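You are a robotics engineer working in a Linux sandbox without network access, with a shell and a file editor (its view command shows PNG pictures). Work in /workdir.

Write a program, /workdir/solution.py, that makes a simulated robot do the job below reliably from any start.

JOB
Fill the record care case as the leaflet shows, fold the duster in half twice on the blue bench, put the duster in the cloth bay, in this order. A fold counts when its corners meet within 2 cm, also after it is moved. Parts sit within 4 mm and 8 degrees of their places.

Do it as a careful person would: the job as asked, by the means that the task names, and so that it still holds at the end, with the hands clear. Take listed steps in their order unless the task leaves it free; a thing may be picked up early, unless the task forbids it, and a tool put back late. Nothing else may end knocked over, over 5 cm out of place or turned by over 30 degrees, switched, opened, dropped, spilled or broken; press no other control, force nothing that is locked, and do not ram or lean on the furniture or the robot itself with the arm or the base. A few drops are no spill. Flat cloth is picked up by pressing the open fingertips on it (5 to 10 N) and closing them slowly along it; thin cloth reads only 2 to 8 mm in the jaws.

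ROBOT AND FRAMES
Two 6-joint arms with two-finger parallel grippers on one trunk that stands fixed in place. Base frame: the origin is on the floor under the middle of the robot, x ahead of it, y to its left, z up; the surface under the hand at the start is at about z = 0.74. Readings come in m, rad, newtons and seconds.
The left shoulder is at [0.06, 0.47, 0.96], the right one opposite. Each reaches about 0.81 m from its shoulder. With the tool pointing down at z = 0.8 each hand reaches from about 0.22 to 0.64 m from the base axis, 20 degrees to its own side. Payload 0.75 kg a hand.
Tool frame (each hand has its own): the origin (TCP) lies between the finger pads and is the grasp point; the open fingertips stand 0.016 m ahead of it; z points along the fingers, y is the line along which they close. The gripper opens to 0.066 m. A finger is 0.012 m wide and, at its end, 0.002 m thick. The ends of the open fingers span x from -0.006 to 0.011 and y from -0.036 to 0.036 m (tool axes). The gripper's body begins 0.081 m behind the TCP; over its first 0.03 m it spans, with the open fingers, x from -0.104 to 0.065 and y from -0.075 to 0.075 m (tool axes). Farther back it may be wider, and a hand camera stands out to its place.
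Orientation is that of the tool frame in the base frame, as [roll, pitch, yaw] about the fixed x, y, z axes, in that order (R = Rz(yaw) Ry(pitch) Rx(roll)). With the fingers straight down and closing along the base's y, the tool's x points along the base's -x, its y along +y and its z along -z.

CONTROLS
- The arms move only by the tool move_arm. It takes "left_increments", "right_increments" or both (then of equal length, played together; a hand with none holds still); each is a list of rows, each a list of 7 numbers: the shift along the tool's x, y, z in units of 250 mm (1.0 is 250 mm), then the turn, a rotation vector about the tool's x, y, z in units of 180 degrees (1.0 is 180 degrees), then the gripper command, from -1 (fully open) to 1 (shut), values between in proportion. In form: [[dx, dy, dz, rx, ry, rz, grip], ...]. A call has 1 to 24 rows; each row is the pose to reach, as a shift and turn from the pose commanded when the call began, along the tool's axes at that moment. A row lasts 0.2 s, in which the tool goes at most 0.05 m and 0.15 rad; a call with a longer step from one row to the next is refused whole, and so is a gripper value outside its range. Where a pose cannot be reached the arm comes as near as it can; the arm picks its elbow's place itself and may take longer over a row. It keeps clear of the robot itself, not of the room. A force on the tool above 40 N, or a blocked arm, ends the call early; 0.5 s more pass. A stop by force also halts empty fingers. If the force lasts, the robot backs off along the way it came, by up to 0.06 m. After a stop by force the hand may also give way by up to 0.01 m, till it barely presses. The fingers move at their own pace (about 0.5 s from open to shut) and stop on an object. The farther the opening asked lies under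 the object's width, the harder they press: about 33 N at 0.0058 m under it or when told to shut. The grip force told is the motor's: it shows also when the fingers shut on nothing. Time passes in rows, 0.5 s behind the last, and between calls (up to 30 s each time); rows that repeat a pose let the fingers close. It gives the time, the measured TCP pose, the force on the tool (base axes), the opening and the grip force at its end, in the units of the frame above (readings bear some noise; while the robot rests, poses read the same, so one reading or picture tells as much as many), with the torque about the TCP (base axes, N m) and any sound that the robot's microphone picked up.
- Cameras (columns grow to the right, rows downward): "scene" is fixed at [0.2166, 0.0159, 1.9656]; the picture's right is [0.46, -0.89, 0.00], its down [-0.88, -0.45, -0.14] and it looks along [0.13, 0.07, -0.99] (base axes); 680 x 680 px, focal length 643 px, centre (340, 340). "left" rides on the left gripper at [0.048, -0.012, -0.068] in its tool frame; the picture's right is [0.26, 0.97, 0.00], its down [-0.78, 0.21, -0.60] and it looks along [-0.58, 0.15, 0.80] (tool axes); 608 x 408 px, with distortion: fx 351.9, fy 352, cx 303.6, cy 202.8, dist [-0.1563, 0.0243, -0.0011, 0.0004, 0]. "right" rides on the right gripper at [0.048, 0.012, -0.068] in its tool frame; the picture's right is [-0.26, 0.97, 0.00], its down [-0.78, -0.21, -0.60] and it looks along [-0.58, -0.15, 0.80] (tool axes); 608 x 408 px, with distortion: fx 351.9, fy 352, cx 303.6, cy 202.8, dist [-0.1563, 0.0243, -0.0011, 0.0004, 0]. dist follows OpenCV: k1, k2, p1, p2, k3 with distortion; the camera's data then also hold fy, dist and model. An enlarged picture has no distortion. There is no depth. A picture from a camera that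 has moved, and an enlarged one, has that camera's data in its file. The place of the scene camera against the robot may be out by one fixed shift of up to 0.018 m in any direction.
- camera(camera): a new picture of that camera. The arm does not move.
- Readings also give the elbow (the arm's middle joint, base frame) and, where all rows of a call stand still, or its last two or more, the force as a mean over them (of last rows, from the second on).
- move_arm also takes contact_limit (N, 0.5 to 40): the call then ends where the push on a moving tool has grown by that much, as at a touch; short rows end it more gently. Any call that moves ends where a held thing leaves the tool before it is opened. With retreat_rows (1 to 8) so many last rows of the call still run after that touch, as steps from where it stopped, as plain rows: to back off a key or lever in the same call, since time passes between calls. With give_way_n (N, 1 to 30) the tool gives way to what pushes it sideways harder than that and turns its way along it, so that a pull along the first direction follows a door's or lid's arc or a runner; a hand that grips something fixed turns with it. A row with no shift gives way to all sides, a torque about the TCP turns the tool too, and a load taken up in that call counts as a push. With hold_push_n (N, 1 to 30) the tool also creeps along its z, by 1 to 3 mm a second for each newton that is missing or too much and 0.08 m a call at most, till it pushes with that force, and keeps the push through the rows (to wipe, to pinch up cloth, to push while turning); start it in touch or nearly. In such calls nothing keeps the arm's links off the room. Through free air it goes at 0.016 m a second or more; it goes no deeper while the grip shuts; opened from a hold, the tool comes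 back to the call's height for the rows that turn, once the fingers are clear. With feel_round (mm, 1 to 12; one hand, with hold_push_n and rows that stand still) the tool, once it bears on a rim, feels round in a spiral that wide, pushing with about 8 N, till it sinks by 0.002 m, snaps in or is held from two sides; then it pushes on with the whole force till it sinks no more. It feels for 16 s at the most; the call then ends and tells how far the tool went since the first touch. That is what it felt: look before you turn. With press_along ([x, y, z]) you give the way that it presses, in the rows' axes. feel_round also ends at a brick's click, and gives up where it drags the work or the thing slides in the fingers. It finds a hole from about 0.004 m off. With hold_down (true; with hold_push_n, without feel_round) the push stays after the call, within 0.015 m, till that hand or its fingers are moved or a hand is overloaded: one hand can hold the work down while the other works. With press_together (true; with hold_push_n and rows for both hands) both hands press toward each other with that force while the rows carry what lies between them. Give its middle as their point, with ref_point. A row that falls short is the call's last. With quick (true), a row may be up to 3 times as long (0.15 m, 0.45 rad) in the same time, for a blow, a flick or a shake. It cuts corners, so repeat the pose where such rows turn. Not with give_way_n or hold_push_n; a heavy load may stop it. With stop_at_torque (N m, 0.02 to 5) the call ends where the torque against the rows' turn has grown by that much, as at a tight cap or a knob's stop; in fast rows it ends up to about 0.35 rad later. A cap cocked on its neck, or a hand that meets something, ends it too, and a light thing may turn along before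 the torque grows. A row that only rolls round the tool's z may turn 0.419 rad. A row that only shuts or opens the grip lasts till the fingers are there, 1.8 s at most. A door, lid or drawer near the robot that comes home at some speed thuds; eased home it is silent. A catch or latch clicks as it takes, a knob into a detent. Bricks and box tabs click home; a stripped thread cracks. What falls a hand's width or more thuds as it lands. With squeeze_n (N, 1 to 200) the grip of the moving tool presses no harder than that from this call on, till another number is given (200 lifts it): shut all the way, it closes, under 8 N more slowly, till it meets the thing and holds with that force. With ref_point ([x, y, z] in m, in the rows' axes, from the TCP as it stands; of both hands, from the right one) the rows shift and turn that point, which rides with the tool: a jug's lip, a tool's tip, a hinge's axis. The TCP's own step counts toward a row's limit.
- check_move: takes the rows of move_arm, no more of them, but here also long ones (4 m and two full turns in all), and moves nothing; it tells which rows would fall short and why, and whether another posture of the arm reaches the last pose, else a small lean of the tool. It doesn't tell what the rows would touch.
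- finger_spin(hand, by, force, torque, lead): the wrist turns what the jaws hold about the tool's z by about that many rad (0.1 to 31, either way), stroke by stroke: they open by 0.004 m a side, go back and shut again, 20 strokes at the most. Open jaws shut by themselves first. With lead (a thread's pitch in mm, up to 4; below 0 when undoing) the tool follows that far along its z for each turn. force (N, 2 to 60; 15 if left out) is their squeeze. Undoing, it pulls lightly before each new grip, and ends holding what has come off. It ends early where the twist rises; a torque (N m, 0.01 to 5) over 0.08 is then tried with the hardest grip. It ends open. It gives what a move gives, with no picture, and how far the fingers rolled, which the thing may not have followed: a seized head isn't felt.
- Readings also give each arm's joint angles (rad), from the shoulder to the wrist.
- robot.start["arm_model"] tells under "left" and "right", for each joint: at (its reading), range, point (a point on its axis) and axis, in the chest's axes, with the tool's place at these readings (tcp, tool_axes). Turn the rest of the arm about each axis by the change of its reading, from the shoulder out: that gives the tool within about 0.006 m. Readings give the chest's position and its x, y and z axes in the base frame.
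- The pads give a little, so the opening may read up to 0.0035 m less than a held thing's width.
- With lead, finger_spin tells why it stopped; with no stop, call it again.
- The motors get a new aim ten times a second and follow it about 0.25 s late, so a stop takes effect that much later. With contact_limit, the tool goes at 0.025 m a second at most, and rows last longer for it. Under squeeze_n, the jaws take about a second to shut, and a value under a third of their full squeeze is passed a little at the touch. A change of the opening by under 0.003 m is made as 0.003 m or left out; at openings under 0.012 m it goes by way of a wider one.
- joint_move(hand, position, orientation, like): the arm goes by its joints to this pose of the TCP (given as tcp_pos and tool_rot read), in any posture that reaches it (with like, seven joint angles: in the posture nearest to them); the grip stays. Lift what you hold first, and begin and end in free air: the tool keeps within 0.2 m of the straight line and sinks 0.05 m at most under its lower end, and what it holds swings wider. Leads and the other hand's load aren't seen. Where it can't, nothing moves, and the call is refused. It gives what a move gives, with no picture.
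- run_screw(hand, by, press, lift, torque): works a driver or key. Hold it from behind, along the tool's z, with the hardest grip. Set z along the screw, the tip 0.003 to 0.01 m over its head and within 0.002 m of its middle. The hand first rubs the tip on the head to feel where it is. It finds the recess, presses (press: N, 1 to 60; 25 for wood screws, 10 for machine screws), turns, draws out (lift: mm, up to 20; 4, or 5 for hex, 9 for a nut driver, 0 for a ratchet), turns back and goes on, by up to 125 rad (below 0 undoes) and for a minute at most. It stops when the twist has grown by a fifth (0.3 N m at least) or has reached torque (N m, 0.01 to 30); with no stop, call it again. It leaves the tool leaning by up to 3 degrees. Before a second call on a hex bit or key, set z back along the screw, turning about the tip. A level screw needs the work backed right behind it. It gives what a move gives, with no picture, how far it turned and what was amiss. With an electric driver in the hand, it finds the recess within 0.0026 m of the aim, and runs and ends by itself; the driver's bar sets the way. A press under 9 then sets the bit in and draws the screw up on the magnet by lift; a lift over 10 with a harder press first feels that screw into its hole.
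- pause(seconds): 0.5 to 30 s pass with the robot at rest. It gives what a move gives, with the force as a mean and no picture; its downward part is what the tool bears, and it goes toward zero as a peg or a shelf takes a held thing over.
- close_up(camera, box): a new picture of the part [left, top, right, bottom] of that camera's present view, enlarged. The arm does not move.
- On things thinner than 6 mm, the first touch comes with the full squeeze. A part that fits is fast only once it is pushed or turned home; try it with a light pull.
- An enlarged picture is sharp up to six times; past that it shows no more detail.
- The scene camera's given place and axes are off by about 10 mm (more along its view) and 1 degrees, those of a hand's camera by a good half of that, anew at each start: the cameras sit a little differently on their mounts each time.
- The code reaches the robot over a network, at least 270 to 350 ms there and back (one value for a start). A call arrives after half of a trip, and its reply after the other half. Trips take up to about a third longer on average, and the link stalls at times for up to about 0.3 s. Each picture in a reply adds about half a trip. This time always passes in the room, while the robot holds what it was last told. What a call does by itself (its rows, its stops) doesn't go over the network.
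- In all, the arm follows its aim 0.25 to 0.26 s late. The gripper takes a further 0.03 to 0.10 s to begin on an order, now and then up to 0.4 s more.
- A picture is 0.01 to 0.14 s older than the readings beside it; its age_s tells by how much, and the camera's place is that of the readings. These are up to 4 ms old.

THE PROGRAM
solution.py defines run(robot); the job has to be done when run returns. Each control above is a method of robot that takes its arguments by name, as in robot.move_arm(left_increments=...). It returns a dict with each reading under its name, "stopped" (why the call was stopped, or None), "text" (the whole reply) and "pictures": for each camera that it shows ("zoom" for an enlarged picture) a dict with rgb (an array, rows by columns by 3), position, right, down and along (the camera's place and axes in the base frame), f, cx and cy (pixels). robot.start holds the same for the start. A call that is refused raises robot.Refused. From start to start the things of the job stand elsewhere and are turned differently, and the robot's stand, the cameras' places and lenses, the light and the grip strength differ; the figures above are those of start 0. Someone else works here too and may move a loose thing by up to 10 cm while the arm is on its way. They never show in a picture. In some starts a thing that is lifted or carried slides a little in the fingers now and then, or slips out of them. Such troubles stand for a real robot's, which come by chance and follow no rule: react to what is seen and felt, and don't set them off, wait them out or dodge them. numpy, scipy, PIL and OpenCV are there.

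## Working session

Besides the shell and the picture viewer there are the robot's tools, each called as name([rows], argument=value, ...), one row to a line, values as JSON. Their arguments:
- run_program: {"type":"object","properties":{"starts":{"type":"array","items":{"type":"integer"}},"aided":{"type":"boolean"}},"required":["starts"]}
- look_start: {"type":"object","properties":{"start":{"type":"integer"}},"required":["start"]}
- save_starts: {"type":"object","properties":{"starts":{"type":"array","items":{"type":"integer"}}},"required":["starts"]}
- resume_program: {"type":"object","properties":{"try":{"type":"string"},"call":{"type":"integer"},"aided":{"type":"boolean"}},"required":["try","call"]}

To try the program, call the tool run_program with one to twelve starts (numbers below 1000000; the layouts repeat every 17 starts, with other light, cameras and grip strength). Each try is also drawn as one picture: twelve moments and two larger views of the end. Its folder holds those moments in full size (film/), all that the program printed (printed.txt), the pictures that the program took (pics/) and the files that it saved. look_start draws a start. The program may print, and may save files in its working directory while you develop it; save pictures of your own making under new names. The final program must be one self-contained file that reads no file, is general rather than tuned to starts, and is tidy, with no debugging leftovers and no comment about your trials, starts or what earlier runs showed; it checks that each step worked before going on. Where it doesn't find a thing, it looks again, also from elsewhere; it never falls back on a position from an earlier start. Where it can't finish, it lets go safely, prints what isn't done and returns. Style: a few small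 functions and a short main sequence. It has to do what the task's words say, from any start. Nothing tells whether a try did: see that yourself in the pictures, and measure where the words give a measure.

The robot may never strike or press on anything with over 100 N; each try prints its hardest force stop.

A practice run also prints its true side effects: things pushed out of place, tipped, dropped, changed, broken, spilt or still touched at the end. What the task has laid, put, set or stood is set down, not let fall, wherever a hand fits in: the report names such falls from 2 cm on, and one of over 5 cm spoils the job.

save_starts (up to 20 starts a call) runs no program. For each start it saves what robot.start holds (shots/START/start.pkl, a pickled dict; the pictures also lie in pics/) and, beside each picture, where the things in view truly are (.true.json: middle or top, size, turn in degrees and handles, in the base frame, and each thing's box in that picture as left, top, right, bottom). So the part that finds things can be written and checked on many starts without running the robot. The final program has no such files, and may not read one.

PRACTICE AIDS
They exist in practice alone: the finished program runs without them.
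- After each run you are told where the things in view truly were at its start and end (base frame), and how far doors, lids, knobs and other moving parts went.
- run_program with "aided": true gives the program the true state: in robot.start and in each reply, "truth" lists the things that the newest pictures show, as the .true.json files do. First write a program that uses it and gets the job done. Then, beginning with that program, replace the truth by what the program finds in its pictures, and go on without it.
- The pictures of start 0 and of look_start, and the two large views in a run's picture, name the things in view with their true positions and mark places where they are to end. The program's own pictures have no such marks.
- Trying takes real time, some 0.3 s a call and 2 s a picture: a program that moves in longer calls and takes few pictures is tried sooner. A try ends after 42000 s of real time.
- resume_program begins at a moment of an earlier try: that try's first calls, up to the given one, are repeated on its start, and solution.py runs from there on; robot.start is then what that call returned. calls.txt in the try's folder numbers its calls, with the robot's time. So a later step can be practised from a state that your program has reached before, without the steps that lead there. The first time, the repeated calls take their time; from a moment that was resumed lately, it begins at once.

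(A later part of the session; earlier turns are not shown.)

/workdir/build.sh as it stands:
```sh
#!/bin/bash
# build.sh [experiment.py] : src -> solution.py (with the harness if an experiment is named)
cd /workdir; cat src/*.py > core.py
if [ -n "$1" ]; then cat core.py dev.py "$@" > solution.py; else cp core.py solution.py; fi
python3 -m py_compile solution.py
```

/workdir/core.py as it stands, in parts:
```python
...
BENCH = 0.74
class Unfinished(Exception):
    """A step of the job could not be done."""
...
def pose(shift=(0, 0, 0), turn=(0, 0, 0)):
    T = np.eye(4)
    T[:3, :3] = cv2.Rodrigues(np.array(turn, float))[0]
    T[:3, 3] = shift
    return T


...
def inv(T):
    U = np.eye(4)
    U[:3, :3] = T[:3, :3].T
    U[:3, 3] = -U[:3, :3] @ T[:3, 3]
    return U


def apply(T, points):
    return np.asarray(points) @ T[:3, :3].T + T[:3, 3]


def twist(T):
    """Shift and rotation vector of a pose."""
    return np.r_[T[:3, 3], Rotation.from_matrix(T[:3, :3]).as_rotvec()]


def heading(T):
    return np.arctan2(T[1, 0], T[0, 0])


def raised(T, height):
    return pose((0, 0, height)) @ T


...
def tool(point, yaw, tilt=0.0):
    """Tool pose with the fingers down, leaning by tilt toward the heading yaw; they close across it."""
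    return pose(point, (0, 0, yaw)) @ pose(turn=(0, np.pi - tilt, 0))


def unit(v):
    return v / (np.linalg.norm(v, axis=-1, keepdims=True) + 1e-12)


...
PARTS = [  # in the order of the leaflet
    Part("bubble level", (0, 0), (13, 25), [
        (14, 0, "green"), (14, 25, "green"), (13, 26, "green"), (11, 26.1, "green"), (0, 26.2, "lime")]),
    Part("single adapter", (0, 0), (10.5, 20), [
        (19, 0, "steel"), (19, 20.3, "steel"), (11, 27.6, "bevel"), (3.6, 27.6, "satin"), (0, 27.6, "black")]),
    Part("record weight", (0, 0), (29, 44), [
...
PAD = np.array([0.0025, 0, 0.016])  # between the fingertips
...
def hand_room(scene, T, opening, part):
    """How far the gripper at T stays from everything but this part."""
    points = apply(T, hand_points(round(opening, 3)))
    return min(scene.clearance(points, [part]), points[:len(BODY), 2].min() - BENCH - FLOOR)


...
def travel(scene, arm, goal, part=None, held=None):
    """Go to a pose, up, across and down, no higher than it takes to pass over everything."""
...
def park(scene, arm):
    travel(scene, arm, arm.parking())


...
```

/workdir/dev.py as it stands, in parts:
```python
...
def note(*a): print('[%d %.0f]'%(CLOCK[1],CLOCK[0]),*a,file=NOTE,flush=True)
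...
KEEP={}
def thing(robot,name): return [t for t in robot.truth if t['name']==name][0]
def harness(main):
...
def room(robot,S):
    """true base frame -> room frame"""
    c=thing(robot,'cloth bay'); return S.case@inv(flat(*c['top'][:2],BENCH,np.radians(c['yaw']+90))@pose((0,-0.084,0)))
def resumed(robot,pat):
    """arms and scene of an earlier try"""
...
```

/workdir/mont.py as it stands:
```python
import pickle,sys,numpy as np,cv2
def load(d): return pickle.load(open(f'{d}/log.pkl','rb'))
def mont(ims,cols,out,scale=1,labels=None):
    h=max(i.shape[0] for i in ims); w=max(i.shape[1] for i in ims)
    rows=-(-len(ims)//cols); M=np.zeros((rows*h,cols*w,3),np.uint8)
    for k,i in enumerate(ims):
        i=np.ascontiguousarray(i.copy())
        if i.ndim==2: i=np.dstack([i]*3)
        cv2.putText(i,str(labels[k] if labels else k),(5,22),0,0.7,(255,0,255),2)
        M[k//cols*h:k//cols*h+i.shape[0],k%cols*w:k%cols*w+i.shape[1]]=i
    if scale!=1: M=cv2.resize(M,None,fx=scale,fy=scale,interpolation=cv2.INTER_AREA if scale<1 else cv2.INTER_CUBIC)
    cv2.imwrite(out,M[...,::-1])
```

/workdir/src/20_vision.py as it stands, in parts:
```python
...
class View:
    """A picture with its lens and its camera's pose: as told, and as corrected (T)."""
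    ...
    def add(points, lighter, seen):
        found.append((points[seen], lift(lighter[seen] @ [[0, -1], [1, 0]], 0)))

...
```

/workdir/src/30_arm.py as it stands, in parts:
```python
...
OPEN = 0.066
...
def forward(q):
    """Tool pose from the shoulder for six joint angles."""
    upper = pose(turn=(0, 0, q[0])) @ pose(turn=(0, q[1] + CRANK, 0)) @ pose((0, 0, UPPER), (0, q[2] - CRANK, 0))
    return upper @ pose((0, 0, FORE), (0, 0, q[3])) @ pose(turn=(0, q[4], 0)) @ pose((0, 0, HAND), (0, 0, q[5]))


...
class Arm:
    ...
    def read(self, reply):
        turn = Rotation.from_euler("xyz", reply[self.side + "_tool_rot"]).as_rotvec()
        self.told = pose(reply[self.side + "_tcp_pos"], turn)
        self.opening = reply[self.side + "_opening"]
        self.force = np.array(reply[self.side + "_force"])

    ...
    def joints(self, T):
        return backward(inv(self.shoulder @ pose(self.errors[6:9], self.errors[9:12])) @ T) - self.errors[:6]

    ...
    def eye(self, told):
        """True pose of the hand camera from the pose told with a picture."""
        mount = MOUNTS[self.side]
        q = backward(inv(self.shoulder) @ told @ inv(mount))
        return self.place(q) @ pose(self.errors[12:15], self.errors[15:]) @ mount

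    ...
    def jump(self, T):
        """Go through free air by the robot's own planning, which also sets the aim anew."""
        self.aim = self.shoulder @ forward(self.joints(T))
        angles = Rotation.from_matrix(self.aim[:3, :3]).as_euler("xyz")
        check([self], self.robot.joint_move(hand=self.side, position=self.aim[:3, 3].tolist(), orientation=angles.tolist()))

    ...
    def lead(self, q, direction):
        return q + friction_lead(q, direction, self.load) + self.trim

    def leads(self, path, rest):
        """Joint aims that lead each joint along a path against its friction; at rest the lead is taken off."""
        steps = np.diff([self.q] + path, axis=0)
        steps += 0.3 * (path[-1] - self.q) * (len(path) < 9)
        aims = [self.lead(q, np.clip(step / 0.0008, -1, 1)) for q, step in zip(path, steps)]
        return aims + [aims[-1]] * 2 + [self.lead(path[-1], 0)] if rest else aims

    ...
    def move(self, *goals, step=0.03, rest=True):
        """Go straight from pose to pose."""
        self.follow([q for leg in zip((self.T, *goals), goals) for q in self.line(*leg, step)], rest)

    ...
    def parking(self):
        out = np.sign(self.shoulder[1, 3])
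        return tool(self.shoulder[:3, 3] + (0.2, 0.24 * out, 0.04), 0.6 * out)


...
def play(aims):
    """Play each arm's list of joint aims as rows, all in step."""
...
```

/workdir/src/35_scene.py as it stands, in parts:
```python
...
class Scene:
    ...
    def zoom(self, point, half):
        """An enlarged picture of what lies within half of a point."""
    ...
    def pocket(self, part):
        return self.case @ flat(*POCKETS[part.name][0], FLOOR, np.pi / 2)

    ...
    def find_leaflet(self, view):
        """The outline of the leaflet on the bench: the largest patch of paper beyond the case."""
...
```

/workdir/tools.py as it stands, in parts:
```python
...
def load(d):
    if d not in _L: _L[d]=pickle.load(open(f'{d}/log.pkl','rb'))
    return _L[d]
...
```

View /workdir/v/a.png

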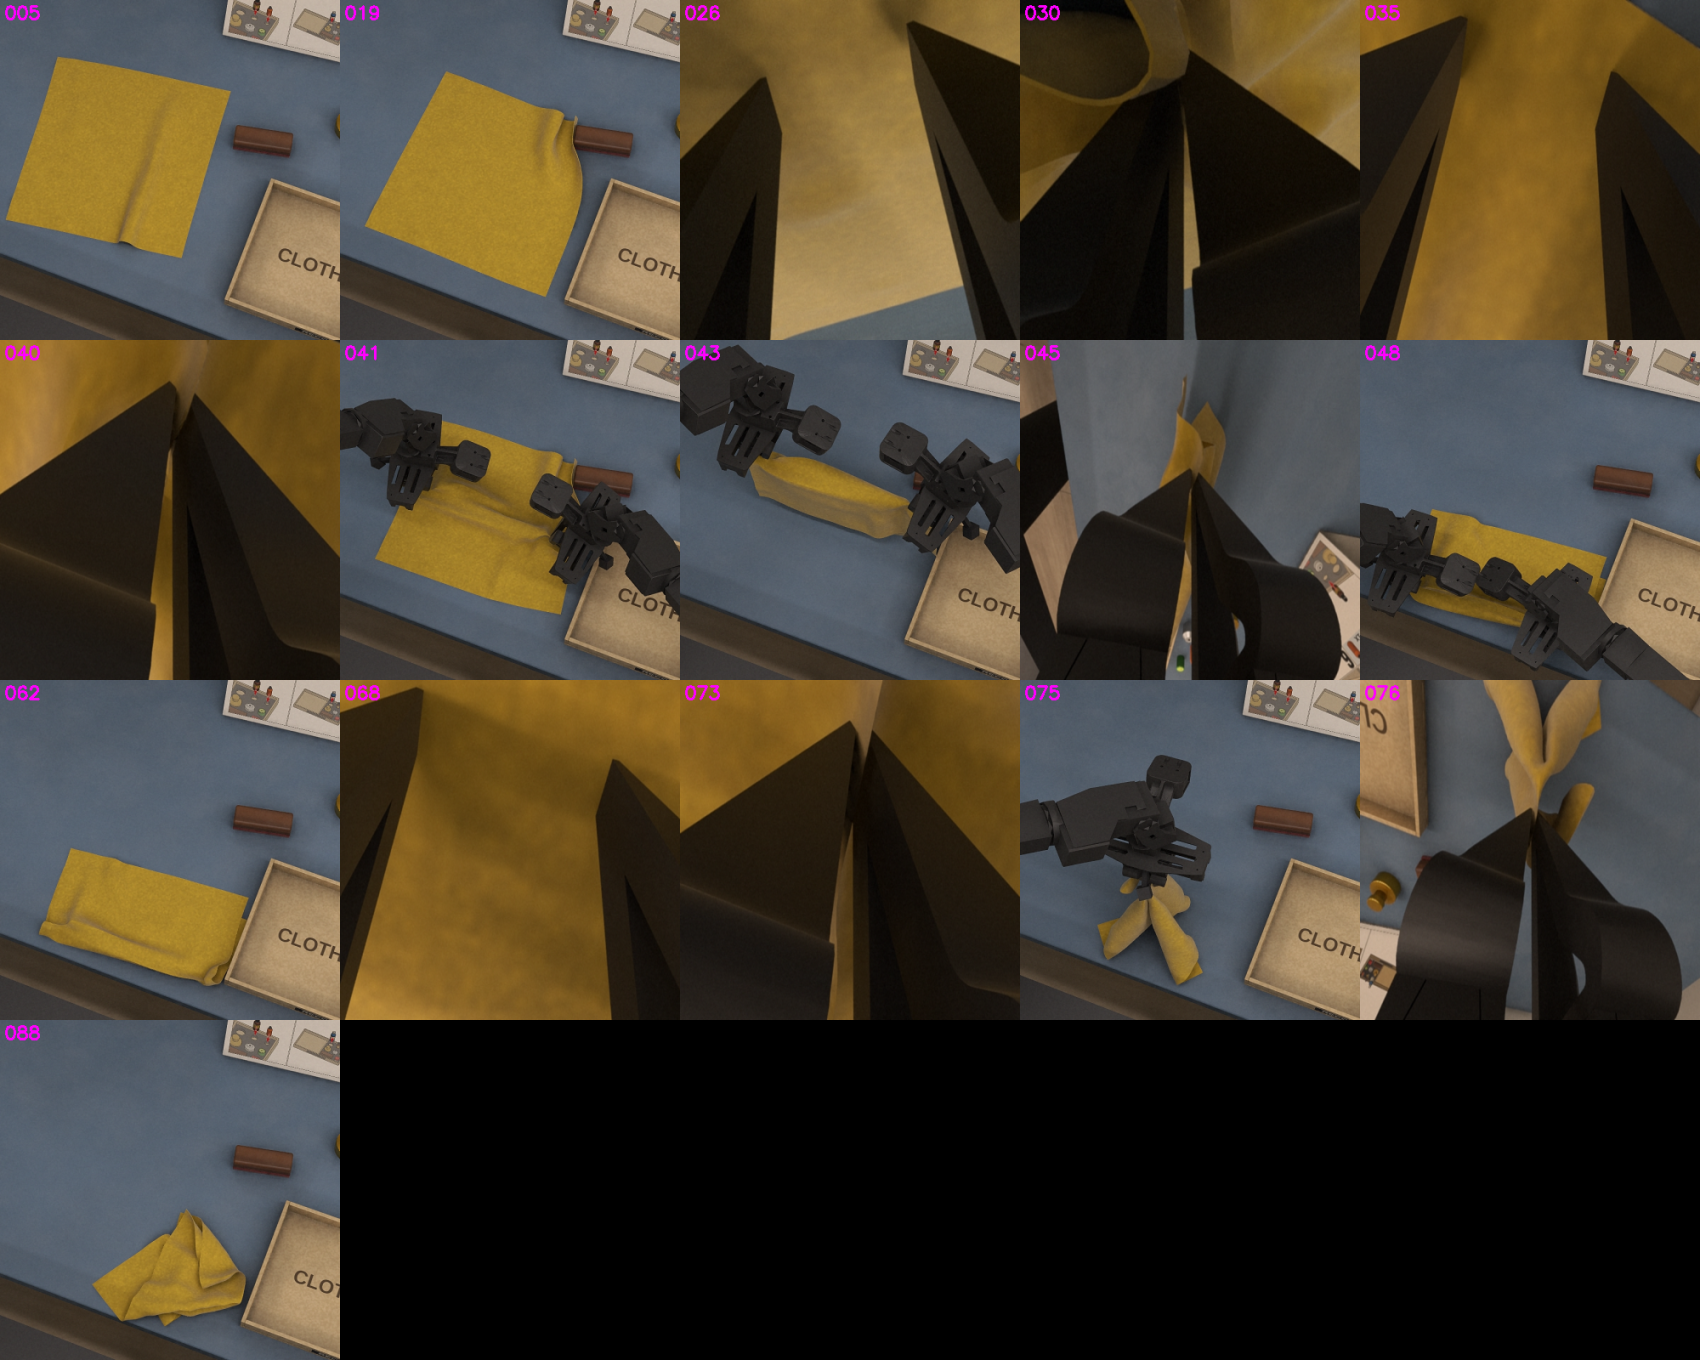

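```bash
cd /workdir; tail -3 runs/034_start25/calls.txt | cut -c1-200; tail -3 runs/034_start3/calls.txt | cut -c1-200; cat runs/034_start25/notes.txt | head -3; python3 - <<'E'
import json,glob,numpy as np
for r in ['034_start25','034_start3','034_start4','034_start6','033_start7']:
    d=json.load(open('/workdir/runs/%s/pics/000_scene.json'%r)); print(r,np.round(d['position'],2),np.round(d['along'],2),d['f'])
E
cat > cl.py <<'E'

# ======== cloth experiments
def truth_corners(robot,S): return apply(room(robot,S),np.array(thing(robot,'duster')['own_corners']))
def corners(robot,S,half=0.24,at=(0.04,0.30,0)):
    v=S.zoom(apply(S.case,at),half); t=thing(robot,'duster'); c=truth_corners(robot,S); KEEP.setdefault('corners',{})[v.n]=c
    d=np.linalg.norm(c[:,None]-c,axis=-1)*1000
    note('corners',(apply(inv(S.case),c)*1000).round().astype(int).tolist(),'AB AC AD BC BD CD',d[np.triu_indices(4,1)].round(),'top',t['top_z'],t['lies_open']); return c
def tip(a): return apply(a.T,PAD)
def state(a,s=''): note(a.side[0],s,'tip',(tip(a)*1000).round(1),'F',a.force,'open',a.opening)
def ang(u): return np.arctan2(u[1],u[0])
def yaw_of(a): return ang(np.cross(a.T[:3,1],(0,0,1)))
def touching(point,yaw,tilt):
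    return tool(np.add(point,(0,0,0.0085*abs(np.sin(tilt)))),yaw,tilt)@pose(-PAD)
def reaching(a,key,level=True):
    """key: x,y,z,yaw,least tilt"""
    out=np.r_[key[:2]-a.shoulder[:2,3],0]; axis=unit(np.cross(out,(0,0,1)))
    for t in np.arange(0,1.1,0.01):
        T=touching(key[:3],key[3],key[4]+t) if level else pose(key[:3],t*axis)@pose(-key[:3])@touching(key[:3],key[3],key[4])
        q=a.joints(T)
        if q[2]>0.7 and q[1]<1.15: return T
    raise Unfinished('reach %s %s'%(a.side,key))
def K(S,x,y,z,yaw,tilt=0): return np.r_[apply(S.case,(x,y,z)),heading(S.case)+yaw,tilt]
def at(key,z): return np.r_[key[:2],BENCH+z,key[3:]]
def spline(plan,step):
    keys={a:np.array(k) for a,k in plan.items()}
    legs=np.max([np.linalg.norm(np.diff(k,axis=0)*(1,1,1,0.15,0.15),axis=1) for k in keys.values()],axis=0); s=np.r_[0,np.cumsum(legs)]
    t=np.linspace(0,s[-1],int(s[-1]/step)+2)[1:]
    return {a:np.array([np.interp(t,s,c) for c in k.T]).T for a,k in keys.items()}
def carry(plan,step=0.015):
    """plan: {arm:[key,...]} from the first key on; the present pose is blended into it"""
    paths={}
    for a,ks in spline(plan,step).items():
        off=a.q-a.joints(reaching(a,plan[a][0],False)); n=len(ks)
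        paths[a]=[a.joints(reaching(a,k,False))+off*max(1-(i+1)/min(n,10),0) for i,k in enumerate(ks)]
    try: play({a:a.leads(p,True) for a,p in paths.items()})
    except Retry as e: note('carry stopped',e)
    for a in plan: note(a.side[0],'carry err',((tip(a)-plan[a][-1][:3])*1000).round(1),'open',a.opening,'q',np.degrees(a.q).round())
def both(paths,rest=True):
    n=max(map(len,paths.values())); play({a:a.leads([p[0]]*(n-len(p))+p,rest) for a,p in paths.items()})
def pushed(a,q,push): return q+np.array([0,push*np.hypot(*forward(q)[:2,3])/150,0,0,0,0])
def press(S,plan,opening,push):
    Ts={a:reaching(a,at(k,0)) for a,k in plan.items()}
    for a,T in Ts.items():
        a.grip=opening; note(a.side[0],'room',round(hand_room(S,T,opening,None),4),'tilt',round(np.arccos(-T[2,2]),2)); travel(S,a,raised(T,0.025))
    aims={}
    for a,T in Ts.items():
        A=a.leads([a.joints(raised(T,h)) for h in np.linspace(0.022,0,9)],False); aims[a]=A+[pushed(a,A[-1],push*k) for k in (0.5,1,1,1)]
    play(aims)
    for a,T in Ts.items(): note(a.side[0],'off',((a.T-T)[:3,3]*1000).round(1),'rot',np.degrees(twist(inv(T)@a.T)[3:]).round(1),a.force)
    return Ts
def closeup(a,box=(184,123,424,283)):
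    z=View(a.robot.close_up(camera=a.side,box=list(box))['pictures']['zoom']); z.T=a.eye(z.told); return z
def jaws(arms,grips):
    grips=list(grips)
    for k in range(4):
        r=arms[0].robot.move_arm(**{a.side+'_increments':[[0.0]*6+[float(1-2*g/OPEN)] for g in grips] for a in arms})
        for a in arms: a.read(r); a.grip=grips[-1]
        if not r['stopped']: break
        for a in arms: a.aim=a.told
        grips=[g for g in grips if g<min(a.opening for a in arms)] or grips[-1:]
def pinch(S,plan,opening=0.03,push=6,look=False,n=9,rise=0.012):
    Ts=press(S,plan,opening,push)
    for a in plan:
        if look: closeup(a)
    jaws(list(plan),np.linspace(opening,0,n+1)[1:].tolist()+[0])
    for a in plan: state(a,'shut')
    both({a:a.line(a.T,pose(np.r_[(a.T-T)[:2,3],rise])@T,0.004) for a,T in Ts.items()})
    for a in plan:
        state(a,'lifted')
        if look: closeup(a)
def slide(S,a,start,goal,push=3,opening=0.066):
    press(S,{a:start},opening,push); path=[a.joints(reaching(a,k)) for k in spline({a:[start,goal]},0.008)[a]]; aims=[]
    for q0,q in zip([a.joints(reaching(a,start))]+path,path):
        d=np.clip((q-q0)/0.0012,-1,1); d[1]=1; aims.append(pushed(a,a.lead(q,d),push))
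    play({a:aims+aims[-1:]}); note('slid short',((tip(a)-goal[:3])*1000).round(1),np.degrees(yaw_of(a)-goal[3]).round(1),a.force); a.move(raised(a.T,0.03),step=0.005)
def letgo(*arms,opening=0.03): jaws(arms,(0.006,0.012,0.02,opening))
def away(S,*arms):
    both({a:a.line(a.T,raised(a.T,0.03),0.006) for a in arms})
    for a in arms: park(S,a)
def variant(n):
    f='/workdir/cache/variant'; k=int(open(f).read()) if os.path.exists(f) else 0; open(f,'w').write(str(k+1)); note('VARIANT',k%n); return k%n
def packed(robot,pat):
    S,L,R=resumed(robot,pat); S.places={p:S.pocket(p) for p in PARTS}; S.leaflet=None
    v=S.zoom(apply(S.case,(0.15,0,0)),0.38); S.find_leaflet(v)
    return S,L,R
def frame(c):
    A,B,C,D=c; u=unit((C-B+D-A)*(1,1,0)); return u,np.cross((0,0,1),u)
E
cat > e17.py <<'E'
def main(robot):
    S,L,R=packed(robot,'034_start25'); L.jump(L.parking()); R.jump(R.parking())
    A,B,C,D=c=corners(robot,S); u,v=frame(c); p=(B+C)/2+0.04*v
    slide(S,L,np.r_[p[:2],BENCH,ang(-v),0],K(S,0.04,0.185+0.025+0.04,0,-np.pi/2)); park(S,L)
    A,B,C,D=c=corners(robot,S); u,v=frame(c)
    kr=np.r_[((B+C)/2+0.012*v)[:2],BENCH,ang(v),0]; kl=np.r_[((A+D)/2-0.012*v)[:2],BENCH,ang(v),0]
    pinch(S,{R:kr,L:kl},0.03,6,True); corners(robot,S)
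    kr[:3],kl[:3]=tip(R),tip(L); w=np.linalg.norm(kr[:2]-kl[:2]); note('w',w)
    def line(x,y,z,phi): return [K(S,x+s*w/2*np.cos(phi),y+s*w/2*np.sin(phi),z,phi) for s in (-1,1)]
    ks=[(kr,kl),(at(kr,0.17),at(kl,0.17))]
    carry({R:[k[0] for k in ks],L:[k[1] for k in ks]}); corners(robot,S); closeup(L,(4,0,604,402))
    ks=[ks[-1]]+[line(0.035,0.36,0.17,phi) for phi in np.linspace(np.pi/2,0,7)]+[line(0.035,0.375,0.15,0),line(0.035,0.34,0.12,0),line(0.035,0.24,0.03,0),line(0.035,0.215,0.004,0)]
    carry({R:[k[0] for k in ks],L:[k[1] for k in ks]}); corners(robot,S)
    letgo(L,R); away(S,L,R); corners(robot,S)
run=harness(main)
E
./build.sh cl.py e17.py
```

```text
183 490.0 s move_arm
184 492.4 s move_arm
185 492.7 s close_up
231 607.2 s move_arm
232 608.6 s move_arm
233 608.9 s close_up
[4 4] case [ 0.4074 -0.138   0.74  ] 0.020070142791247664
[4 4] left [ 0.1916  0.2548 -0.135   1.7263 -0.3866 -0.1533] [-7.0892  8.4204  0.8771] [ 0.1834 -0.2593  0.3413] [ 1.6125  1.196  -3.9347] [-0.1516 -0.1465 -0.003 ]
[4 4] right [ 0.6086 -0.1209 -0.3964 -1.7352 -1.0871 -0.014 ] [ 8.1557 11.5364  0.9642] [-0.2625  0.2603  1.1058] [-4.8739  0.4373  0.2853] [-0.1431  0.4369 -0.0003]
034_start25 [0.13 0.   1.97] [ 0.23  0.06 -0.97] 724.0
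034_start3 [0.24 0.32 1.83] [ 0.12 -0.27 -0.96] 667.3
034_start4 [0.19 0.22 1.84] [ 0.18 -0.23 -0.96] 627.0
034_start6 [0.25 0.28 1.81] [ 0.11 -0.28 -0.95] 568.7
033_start7 [ 0.23 -0.25  1.84] [ 0.13  0.13 -0.98] 480.2
```

```bash
cd /workdir; sed -i 's/line(0.035,0.24,0.03,0),line(0.035,0.215,0.004,0)/line(0.035,0.255,0.035,0),line(0.035,0.228,0.004,0)/' e17.py; ./build.sh cl.py e17.py; cat > cs.sh <<'E'
#!/bin/bash
# cs.sh [run] : notes + montage of the newest run
d=$(ls -d runs/${1:-}* | tail -1); echo $d; cut -c1-220 $d/notes.txt
python3 - $d "${2:-0}" "${3:-5}" "${4:-0.8}" <<'P'
import sys,cv2,glob,os
from mont import mont
fs=sorted(glob.glob(sys.argv[1]+'/pics/*.png'),key=lambda f:int(os.path.basename(f).split('_')[0])); fs=[f for f in fs if not os.path.basename(f).startswith('000')][int(sys.argv[2]):]
ims=[]
for f in fs:
    im=cv2.imread(f)[...,::-1]; h,w=im.shape[:2]
    if w>h: im=im[::-1,::-1][:,(w-h)//2:(w+h)//2]
    ims.append(cv2.resize(im,(400,400),interpolation=cv2.INTER_AREA))
mont(ims,int(sys.argv[3]),'v/a.png',labels=[os.path.basename(f)[:3] for f in fs],scale=float(sys.argv[4]))
P
E
chmod +x cs.sh
```

```text
(no output)
```

resume_program(try="034_start25", call=185, aided=true)

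```text
start 25: the program ran to its end; ended at 585 s after 36 calls; force stops 0; side effects: none; picture: runs/035_start25/film.png
truly, at the start (base frame, m): wash bottle middle [0.616, -0.142, 0.788], turned -70.0 degrees; stylus fluid bottle middle [0.6, -0.244, 0.771], turned -57.0 degrees; stylus brush middle [0.507, -0.371, 0.761], turned -93.0 degrees; record weight middle [0.55, -0.088, 0.762], turned -85.0 degrees; single adapter middle [0.551, -0.167, 0.754], turned -82.0 degrees; bubble level middle [0.548, -0.248, 0.753], turned -85.0 degrees; record brush middle [0.567, 0.009, 0.755], turned -91.0 degrees; spare stylus pod middle [0.62, -0.322, 0.756], turned -108.0 degrees; duster middle [0.47, 0.271, 0.742], its own corners [[0.301, 0.39, 0.741], [0.341, 0.115, 0.741], [0.637, 0.146, 0.741], [0.594, 0.438, 0.741]], 98% lying open; blue bench top [0.625, 0.1, 0.74], turned -90.0 degrees; cloth bay top [0.4, -0.071, 0.746], turned -90.0 degrees; record care case middle [0.4, -0.155, 0.755], turned -90.0 degrees
truly, at the end (base frame, m): wash bottle middle [0.465, -0.201, 0.794], turned -99.0 degrees; stylus fluid bottle middle [0.466, -0.257, 0.777], turned -57.0 degrees; stylus brush middle [0.466, -0.309, 0.767], turned 58.0 degrees; record weight middle [0.4, -0.204, 0.768], turned -39.0 degrees; single adapter middle [0.401, -0.264, 0.76], turned -35.0 degrees; bubble level middle [0.401, -0.313, 0.759], turned 6.0 degrees; record brush middle [0.334, -0.224, 0.761], turned 90.0 degrees; spare stylus pod middle [0.335, -0.308, 0.762], turned 90.0 degrees; duster middle [0.435, 0.131, 0.742], its own corners [[0.583, 0.207, 0.741], [0.288, 0.209, 0.741], [0.292, 0.203, 0.741], [0.589, 0.18, 0.741]], 52% lying open; blue bench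 top [0.625, 0.1, 0.74], turned -90.0 degrees; cloth bay top [0.4, -0.071, 0.746], turned -90.0 degrees
```

```bash
cd /workdir; ./cs.sh 035 1
```

```text
runs/035_start25
[4 496] corners [[-99, 545, 1], [-59, 270, 1], [237, 301, 1], [194, 593, 1]] AB AC AD BC BD CD [278. 415. 297. 298. 410. 295.] top 0.759 0.98
[4 496] l room 0.067 tilt 0.0
[7 506] l off [ 1.7 -0.9  2.2] rot [-0.2 -0.3  0. ] [-7.9  5.4 10.6]
[8 510] slid short [2.8 2.2 2.4] 0.2 [-0.8  4.4  9.6]
[12 520] corners [[-101, 509, 1], [-102, 212, 1], [195, 214, 1], [192, 511, 1]] AB AC AD BC BD CD [297. 418. 293. 297. 419. 297.] top 0.743 1.0
[12 520] r room 0.0009 tilt 0.54
[14 529] l room 0.075 tilt 0.0
[16 538] r off [1.3 1.5 2.2] rot [ 0.3 -0.5 -0.1] [-5.6 -7.3 12.4]
[16 538] l off [1.1 0.8 2.2] rot [0.3 0.  0.1] [-9.6  3.4 18.5]
[19 544] r shut tip [451.5  92.2 746.8] F [-7.  -7.  13.4] open 0.0018
[19 544] l shut tip [447.1 360.  742.4] F [-6.6  1.5 15.8] open 0.002
[20 546] r lifted tip [451.9  91.7 757.5] F [-3.6 -2.8  0. ] open 0.0018
[21 546] l lifted tip [447.7 360.2 753.4] F [-2.8  1.7 -0.2] open 0.002
[23 546] corners [[-82, 509, 1], [-82, 211, 1], [182, 210, 1], [182, 509, 1]] AB AC AD BC BD CD [298. 399. 264. 264. 398. 299.] top 0.763 0.89
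[23 546] w 0.2685354630743782
[24 552] r carry err [-1.  -0.7  3.4] open 0.0018 q [ 54.  50.  41.   2.  61. -36.]
[24 552] l carry err [-0.4 -0.7  1.1] open 0.002 q [ -17.   14.   98.   -2.   69. -108.]
[25 552] corners [[46, 508, 34], [47, 213, 34], [55, 209, 38], [49, 507, 34]] AB AC AD BC BD CD [295. 299.   3.  10. 294. 298.] top 0.921 0.06
[28 563] r carry err [1.2 2.7 8.4] open 0.002 q [65. 64. 40.  2. 74. 65.]
[28 563] l carry err [ 1.2 -0.2  2.7] open 0.0018 q [-37.  65.  40.  -2.  59. -38.]
[29 563] corners [[185, 357, 1], [-111, 365, 1], [-107, 359, 1], [190, 331, 1]] AB AC AD BC BD CD [296. 292.  26.   7. 303. 298.] top 0.76 0.49
[36 584] corners [[183, 362, 1], [-112, 364, 1], [-108, 358, 1], [189, 335, 1]] AB AC AD BC BD CD [295. 291.  28.   7. 302. 298.] top 0.757 0.52
[36 584] cpu 1.3346002659999998
```

View /workdir/v/a.png

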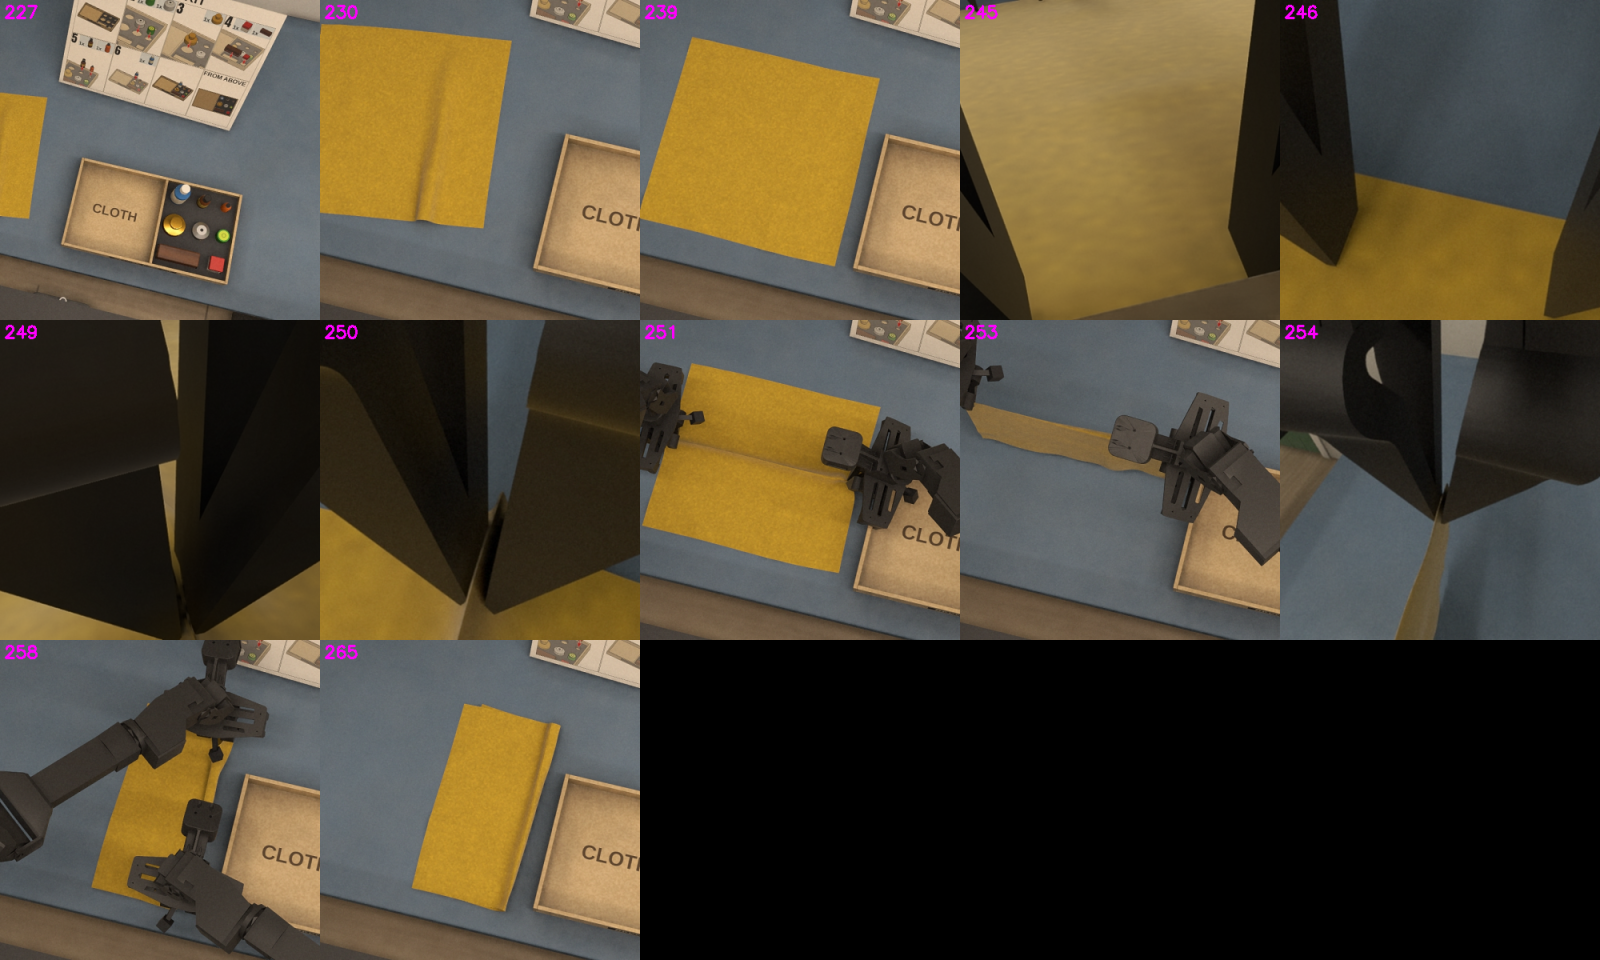

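```bash
cd /workdir; cat > e17.py <<'E'
def main(robot):
    S,L,R=packed(robot,'034_start25'); L.jump(L.parking()); R.jump(R.parking())
    A,B,C,D=c=corners(robot,S); u,v=frame(c); p=(B+C)/2+0.04*v
    slide(S,L,np.r_[p[:2],BENCH,ang(-v),0],K(S,0.025,0.185+0.035+0.04,0,-np.pi/2)); park(S,L)
    A,B,C,D=c=corners(robot,S); u,v=frame(c)
    kr=np.r_[((B+C)/2+0.012*v)[:2],BENCH,ang(v),0]; kl=np.r_[((A+D)/2-0.012*v)[:2],BENCH,ang(v),0]
    pinch(S,{R:kr,L:kl},0.03,6); corners(robot,S)
    kr[:3],kl[:3]=tip(R),tip(L); w=np.linalg.norm(kr[:2]-kl[:2]); note('w',w)
    def line(x,y,z,phi): return [K(S,x+s*w/2*np.cos(phi),y+s*w/2*np.sin(phi),z,phi) for s in (-1,1)]
    def go(ks): carry({R:[k[0] for k in ks],L:[k[1] for k in ks]}); corners(robot,S); return [ks[-1]]
    ks=go([(kr,kl),(at(kr,0.16),at(kl,0.16))]); x=0.03
    ks=go(ks+[line(x,0.36+0.05*(1-phi/np.pi*2),0.16,phi) for phi in np.linspace(np.pi/2,0,7)])
    ks=go(ks+[line(x,0.40,0.135,0),line(x,0.32,0.075,0)])
    ks=go(ks+[line(x,0.245,0.016,0),line(x,0.218,0.004,0)])
    letgo(L,R,opening=0.02); away(S,L,R); corners(robot,S)
run=harness(main)
E
./build.sh cl.py e17.py
```

```text
(no output)
```

resume_program(try="034_start25", call=185, aided=true)

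```text
start 25: the program ran to its end; ended at 586 s after 35 calls; force stops 0; side effects: none; picture: runs/036_start25/film.png
truly, at the start (base frame, m): wash bottle middle [0.616, -0.142, 0.788], turned -70.0 degrees; stylus fluid bottle middle [0.6, -0.244, 0.771], turned -57.0 degrees; stylus brush middle [0.507, -0.371, 0.761], turned -93.0 degrees; record weight middle [0.55, -0.088, 0.762], turned -85.0 degrees; single adapter middle [0.551, -0.167, 0.754], turned -82.0 degrees; bubble level middle [0.548, -0.248, 0.753], turned -85.0 degrees; record brush middle [0.567, 0.009, 0.755], turned -91.0 degrees; spare stylus pod middle [0.62, -0.322, 0.756], turned -108.0 degrees; duster middle [0.47, 0.271, 0.742], its own corners [[0.301, 0.39, 0.741], [0.341, 0.115, 0.741], [0.637, 0.146, 0.741], [0.594, 0.438, 0.741]], 98% lying open; blue bench top [0.625, 0.1, 0.74], turned -90.0 degrees; cloth bay top [0.4, -0.071, 0.746], turned -90.0 degrees; record care case middle [0.4, -0.155, 0.755], turned -90.0 degrees
truly, at the end (base frame, m): wash bottle middle [0.465, -0.201, 0.794], turned -99.0 degrees; stylus fluid bottle middle [0.466, -0.257, 0.777], turned -57.0 degrees; stylus brush middle [0.466, -0.309, 0.767], turned 58.0 degrees; record weight middle [0.4, -0.204, 0.768], turned -39.0 degrees; single adapter middle [0.401, -0.264, 0.76], turned -35.0 degrees; bubble level middle [0.401, -0.313, 0.759], turned 6.0 degrees; record brush middle [0.334, -0.224, 0.761], turned 90.0 degrees; spare stylus pod middle [0.335, -0.308, 0.762], turned 90.0 degrees; duster middle [0.349, 0.171, 0.75], its own corners [[0.302, 0.264, 0.741], [0.262, 0.166, 0.751], [0.217, 0.147, 0.777], [0.485, 0.147, 0.741]], 43% lying open; blue bench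 top [0.625, 0.1, 0.74], turned -90.0 degrees; cloth bay top [0.4, -0.071, 0.746], turned -90.0 degrees
```

```bash
cd /workdir; ./cs.sh "" 3 4; tail -1 $(ls -d runs/* | tail -1)/calls.txt
```

```text
runs/036_start25
[4 496] corners [[-99, 545, 1], [-59, 270, 1], [237, 301, 1], [194, 593, 1]] AB AC AD BC BD CD [278. 415. 297. 298. 410. 295.] top 0.759 0.98
[4 496] l room 0.067 tilt 0.0
[7 506] l off [ 0.4 -0.6  2.2] rot [-0.1 -0.3 -0.1] [-11.8   7.7   9.9]
[8 510] slid short [4.8 1.4 2.5] 0.1 [-2.2  6.1  8.7]
[12 520] corners [[-101, 527, 1], [-118, 229, 1], [177, 215, 1], [192, 512, 1]] AB AC AD BC BD CD [298. 418. 293. 295. 420. 297.] top 0.743 1.0
[12 520] r room 0.0043 tilt 0.48
[14 529] l room 0.075 tilt 0.0
[16 538] r off [1.1 2.5 2.5] rot [ 0.2 -0.7  0.1] [-14.1 -17.5  12.3]
[16 538] l off [1.7 0.4 2.3] rot [ 0.4 -0.   0.1] [-5.7  4.  16.6]
[17 542] r shut tip [435.1 100.7 746.1] F [ 5.4  6.1 10.2] open 0.0018
[17 542] l shut tip [445.2 370.  742.4] F [-2.5  0.3 16.8] open 0.0
[18 544] r lifted tip [434.2  99.8 755.5] F [-10.  -12.6  -0.7] open 0.0018
[18 544] l lifted tip [445.5 370.3 752.6] F [ 0.2  0.8 -2. ] open 0.0
[19 544] corners [[-89, 525, 1], [-101, 227, 1], [164, 213, 1], [188, 510, 1]] AB AC AD BC BD CD [298. 402. 277. 265. 404. 298.] top 0.762 0.93
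[19 544] w 0.27074285348410476
[20 548] r carry err [-0.6 -0.9 -0.9] open 0.0018 q [ 55.  51.  41.   2.  62. -32.]
[20 548] l carry err [ 0.4 -0.   1. ] open 0.0 q [ -16.   14.  100.   -2.   66. -103.]
[21 548] corners [[-101, 418, 1], [54, 206, 24], [23, 205, 32], [179, 412, 1]] AB AC AD BC BD CD [264. 248. 280.  32. 242. 261.] top 0.905 0.55
[23 556] r carry err [-0.6 -1.5 -2. ] open 0.0018 q [71. 58. 42.  1. 26. 72.]
[23 556] l carry err [-0.6 -0.3  1.9] open 0.0 q [-22.  44.  49.  -2.  87. -23.]
[24 556] corners [[-101, 418, 1], [-127, 415, 28], [-134, 440, 25], [86, 311, 1]] AB AC AD BC BD CD [ 38.  46. 215.  26. 239. 256.] top 0.902 0.29
[25 560] r carry err [ 0.1 -0.4  1. ] open 0.0018 q [68. 59. 41.  2. 56. 69.]
[25 560] l carry err [0.3 0.9 1.7] open 0.0 q [-30.  58.  40.  -2.  80. -31.]
[26 560] corners [[-101, 418, 1], [-134, 378, 4], [-154, 410, 11], [86, 312, 1]] AB AC AD BC BD CD [ 52.  55. 215.  38. 230. 259.] top 0.826 0.33
[27 563] r carry err [0.1 1.4 4.8] open 0.0018 q [65. 63. 43.  2. 75. 65.]
[27 563] l carry err [-0.9  0.5 -1.1] open 0.0 q [-38.  65.  41.  -2.  57. -38.]
[28 563] corners [[-98, 419, 1], [-138, 321, 13], [-184, 302, 37], [85, 302, 1]] AB AC AD BC BD CD [107. 150. 217.  55. 224. 271.] top 0.779 0.43
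[35 585] corners [[-98, 419, 1], [-138, 321, 11], [-183, 302, 37], [85, 302, 1]] AB AC AD BC BD CD [106. 149. 217.  55. 224. 270.] top 0.779 0.43
[35 585] cpu 1.4450914350000001
220 585.7 s close_up
```

View /workdir/v/a.png

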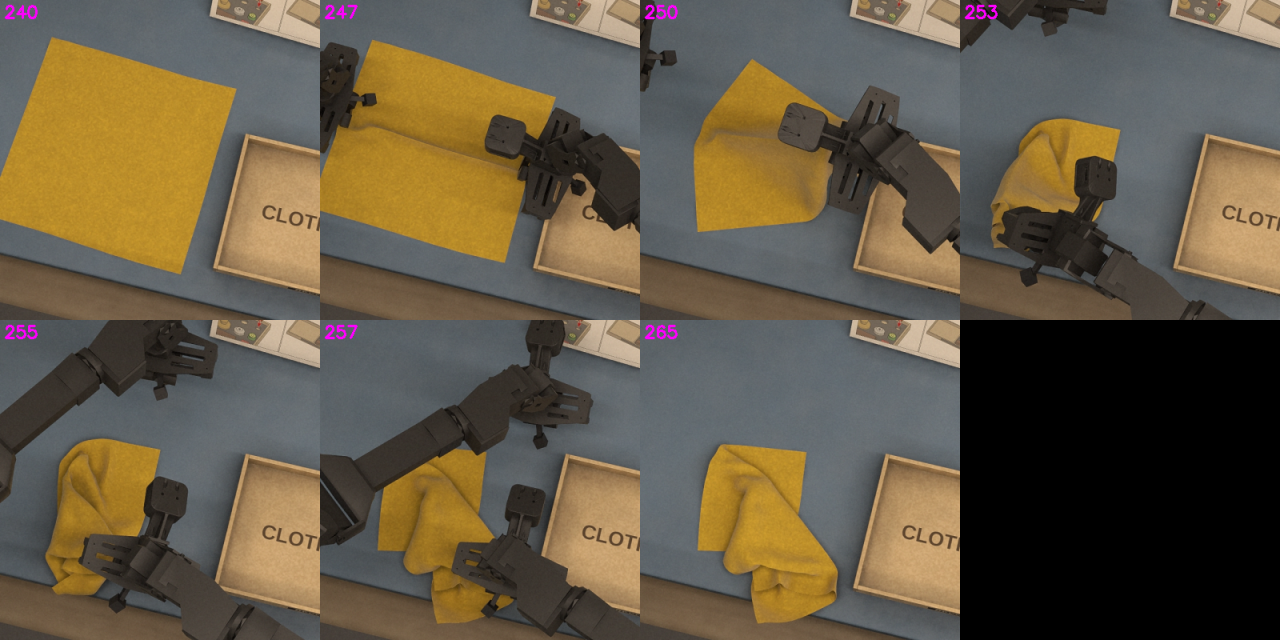

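```bash
cd /workdir; cat >> cl.py <<'E'
def unpinch(plan,Ts,opening,push=4):
    aims={}
    for a in plan:
        T=Ts[a]; A=a.leads([a.joints(raised(T,h)) for h in (0.009,0.006,0.003,0)],False); aims[a]=A+[pushed(a,A[-1],push)]*2
    play(aims); jaws(list(plan),np.linspace(0,opening,7)[1:].tolist()+[opening])
    both({a:a.line(a.T,raised(Ts[a],0.025),0.006) for a in plan})
E
python3 - <<'E'
import re
s=open('/workdir/cl.py').read()
s=s.replace("""        if look: closeup(a)
def slide""","""        if look: closeup(a)
    return Ts
def slide""")
s=s.replace("""note(a.side[0],'room',round(hand_room(S,T,opening,None),4),'tilt',round(np.arccos(-T[2,2]),2)); travel(S,a,raised(T,0.025))""","""VERBOSE and note(a.side[0],'room',round(hand_room(S,T,opening,None),4),'tilt',round(np.arccos(-T[2,2]),2)); travel(S,a,raised(T,0.025))""")
s=s.replace("for a,T in Ts.items(): note(a.side[0],'off'","for a,T in Ts.items(): VERBOSE and note(a.side[0],'off'")
s=s.replace("for a in plan: state(a,'shut')","shut=[a.opening for a in plan]")
s=s.replace("""    for a in plan:
        state(a,'lifted')
""","""    note('pinch',opening,push,n,'shut',shut,'lifted',[a.opening for a in plan])
    for a in plan:
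""")
s=s.replace("# ======== cloth experiments","# ======== cloth experiments\nVERBOSE=False")
open('/workdir/cl.py','w').write(s)
E
cat > e18.py <<'E'
def main(robot):
    S,L,R=packed(robot,'034_start25'); L.jump(L.parking()); R.jump(R.parking())
    def mids(c):
        A,B,C,D=c; return apply(inv(S.case),[(B+C)/2,(A+D)/2])*1000
    for opening,push,n,inset in [(0.03,6,9,0.012),(0.03,6,9,0.02),(0.03,3,9,0.015),(0.03,10,9,0.015),(0.03,6,20,0.015),(0.02,6,9,0.015),(0.045,6,14,0.015),(0.045,3,14,0.015),(0.066,6,20,0.015),(0.03,6,4,0.015),(0.045,10,14,0.015),(0.03,6,9,0.012)]:
        S.zoom(apply(S.case,(0.04,0.3,0)),0.24); A,B,C,D=c=truth_corners(robot,S); u,v=frame(c)
        kr=np.r_[((B+C)/2+inset*v)[:2],BENCH,ang(v),0]; kl=np.r_[((A+D)/2-inset*v)[:2],BENCH,ang(v),0]
        Ts=pinch(S,{R:kr,L:kl},opening,push,n=n); S.zoom(apply(S.case,(0.04,0.3,0)),0.24); d=truth_corners(robot,S)
        note('   lengths before',(np.linalg.norm([B-C,A-D],axis=1)*1000).round(),'moved u',((d-c)@u*1000).round(),'v',((d-c)@v*1000).round())
        unpinch([R,L],Ts,opening)
run=harness(main)
E
./build.sh cl.py e18.py; grep -n "close_up" runs/036_start25/calls.txt | tail -9 | head -4
```

```text
186:186 493.3 s close_up
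189:189 495.9 s close_up
197:197 520.1 s close_up
204:204 544.1 s close_up
```

resume_program(try="036_start25", call=197, aided=true)

```text
start 25: the program ran to its end; ended at 916 s after 126 calls; force stops 0; side effects: none; picture: runs/037_start25/film.png
truly, at the start (base frame, m): wash bottle middle [0.616, -0.142, 0.788], turned -70.0 degrees; stylus fluid bottle middle [0.6, -0.244, 0.771], turned -57.0 degrees; stylus brush middle [0.507, -0.371, 0.761], turned -93.0 degrees; record weight middle [0.55, -0.088, 0.762], turned -85.0 degrees; single adapter middle [0.551, -0.167, 0.754], turned -82.0 degrees; bubble level middle [0.548, -0.248, 0.753], turned -85.0 degrees; record brush middle [0.567, 0.009, 0.755], turned -91.0 degrees; spare stylus pod middle [0.62, -0.322, 0.756], turned -108.0 degrees; duster middle [0.47, 0.271, 0.742], its own corners [[0.301, 0.39, 0.741], [0.341, 0.115, 0.741], [0.637, 0.146, 0.741], [0.594, 0.438, 0.741]], 98% lying open; blue bench top [0.625, 0.1, 0.74], turned -90.0 degrees; cloth bay top [0.4, -0.071, 0.746], turned -90.0 degrees; record care case middle [0.4, -0.155, 0.755], turned -90.0 degrees
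truly, at the end (base frame, m): wash bottle middle [0.465, -0.201, 0.794], turned -99.0 degrees; stylus fluid bottle middle [0.466, -0.257, 0.777], turned -57.0 degrees; stylus brush middle [0.466, -0.309, 0.767], turned 58.0 degrees; record weight middle [0.4, -0.204, 0.768], turned -39.0 degrees; single adapter middle [0.401, -0.264, 0.76], turned -35.0 degrees; bubble level middle [0.401, -0.313, 0.759], turned 6.0 degrees; record brush middle [0.334, -0.224, 0.761], turned 90.0 degrees; spare stylus pod middle [0.335, -0.308, 0.762], turned 90.0 degrees; duster middle [0.43, 0.219, 0.743], its own corners [[0.345, 0.386, 0.741], [0.309, 0.095, 0.741], [0.486, 0.044, 0.741], [0.58, 0.327, 0.741]], 74% lying open; blue bench top [0.625, 0.1, 0.74], turned -90.0 degrees; record care case middle [0.4, -0.155, 0.755], turned -90.0 degrees; leaflet middle [0.765, -0.087, 0.873], turned -93.0 degrees
```

```bash
cd /workdir; ./cs.sh "" 1 6 0.65
```

```text
runs/037_start25
[9 544] REPLY move_arm stopped in row 7 (left hand): the held thing left the tool; the commanded pose is now the measured one ['stopped in row 7 (left hand): the held thing left the tool; the commanded pose is now the me
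[11 548] pinch 0.03 6 9 shut [0.0018, 0.001] lifted [0.0018, 0.001]
[12 548]    lengths before [295. 293.] moved u [ 12.  30. -15.  -9.] v [-1. -2.  0.  2.]
[21 590] pinch 0.03 6 9 shut [0.0, 0.0018] lifted [0.0, 0.0018]
[22 590]    lengths before [262. 285.] moved u [ 24.  -8.   7. -10.] v [17. 19. 10.  9.]
[31 618] pinch 0.03 3 9 shut [0.0, 0.0025] lifted [0.0, 0.0025]
[32 618]    lengths before [281. 260.] moved u [ 25.  -7.   0. -14.] v [15. 15.  7.  6.]
[41 641] pinch 0.03 10 9 shut [0.0018, 0.0015] lifted [0.0018, 0.001]
[42 641]    lengths before [290. 232.] moved u [ -2.  25. -15. -10.] v [-5. -9. -2. -1.]
[51 680] pinch 0.03 6 20 shut [0.0018, 0.001] lifted [0.0, 0.0005]
[52 680]    lengths before [263. 223.] moved u [ 3.  4.  6. -7.] v [-1.  1.  3.  2.]
[61 709] pinch 0.02 6 9 shut [0.002, 0.0] lifted [0.0, 0.0]
[62 709]    lengths before [263. 229.] moved u [ 0.  4.  6. -2.] v [-1. -5.  6.  3.]
[71 733] pinch 0.045 6 14 shut [0.0018, 0.0005] lifted [0.0018, 0.0005]
[72 733]    lengths before [263. 232.] moved u [ 10.  11.  -2. -11.] v [-5. -7. -2. -2.]
[81 757] pinch 0.045 3 14 shut [0.0, 0.0013] lifted [0.0, 0.0013]
[82 757]    lengths before [257. 230.] moved u [  0.   0.   0. -11.] v [0. 0. 0. 4.]
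[91 788] pinch 0.066 6 20 shut [0.0053, 0.0013] lifted [0.005, 0.0013]
[92 788]    lengths before [259. 230.] moved u [ 35.   2. -10.  -8.] v [16. 12. -2. -2.]
[101 838] pinch 0.03 6 4 shut [0.002, 0.0018] lifted [0.002, 0.0018]
[102 838]    lengths before [242. 239.] moved u [ 21.   0. -22.  -3.] v [10. -2. -7. -5.]
[110 877] REPLY move_arm stopped in row 12 (right hand): the held thing left the tool; the commanded pose is now the measured one ['stopped in row 12 (right hand): the held thing left the tool; the commanded pose is now 
[112 881] pinch 0.045 10 14 shut [0.0025, 0.0015] lifted [0.0025, 0.0015]
[113 881]    lengths before [230. 223.] moved u [-13.  24. -12. -18.] v [-12. -12.  -1.   1.]
[122 908] pinch 0.03 6 9 shut [0.002, 0.0035] lifted [0.002, 0.002]
[123 908]    lengths before [206. 234.] moved u [ 10.   8. -21.   6.] v [  3.   3. -10.  -7.]
[126 916] cpu 2.155463572
```

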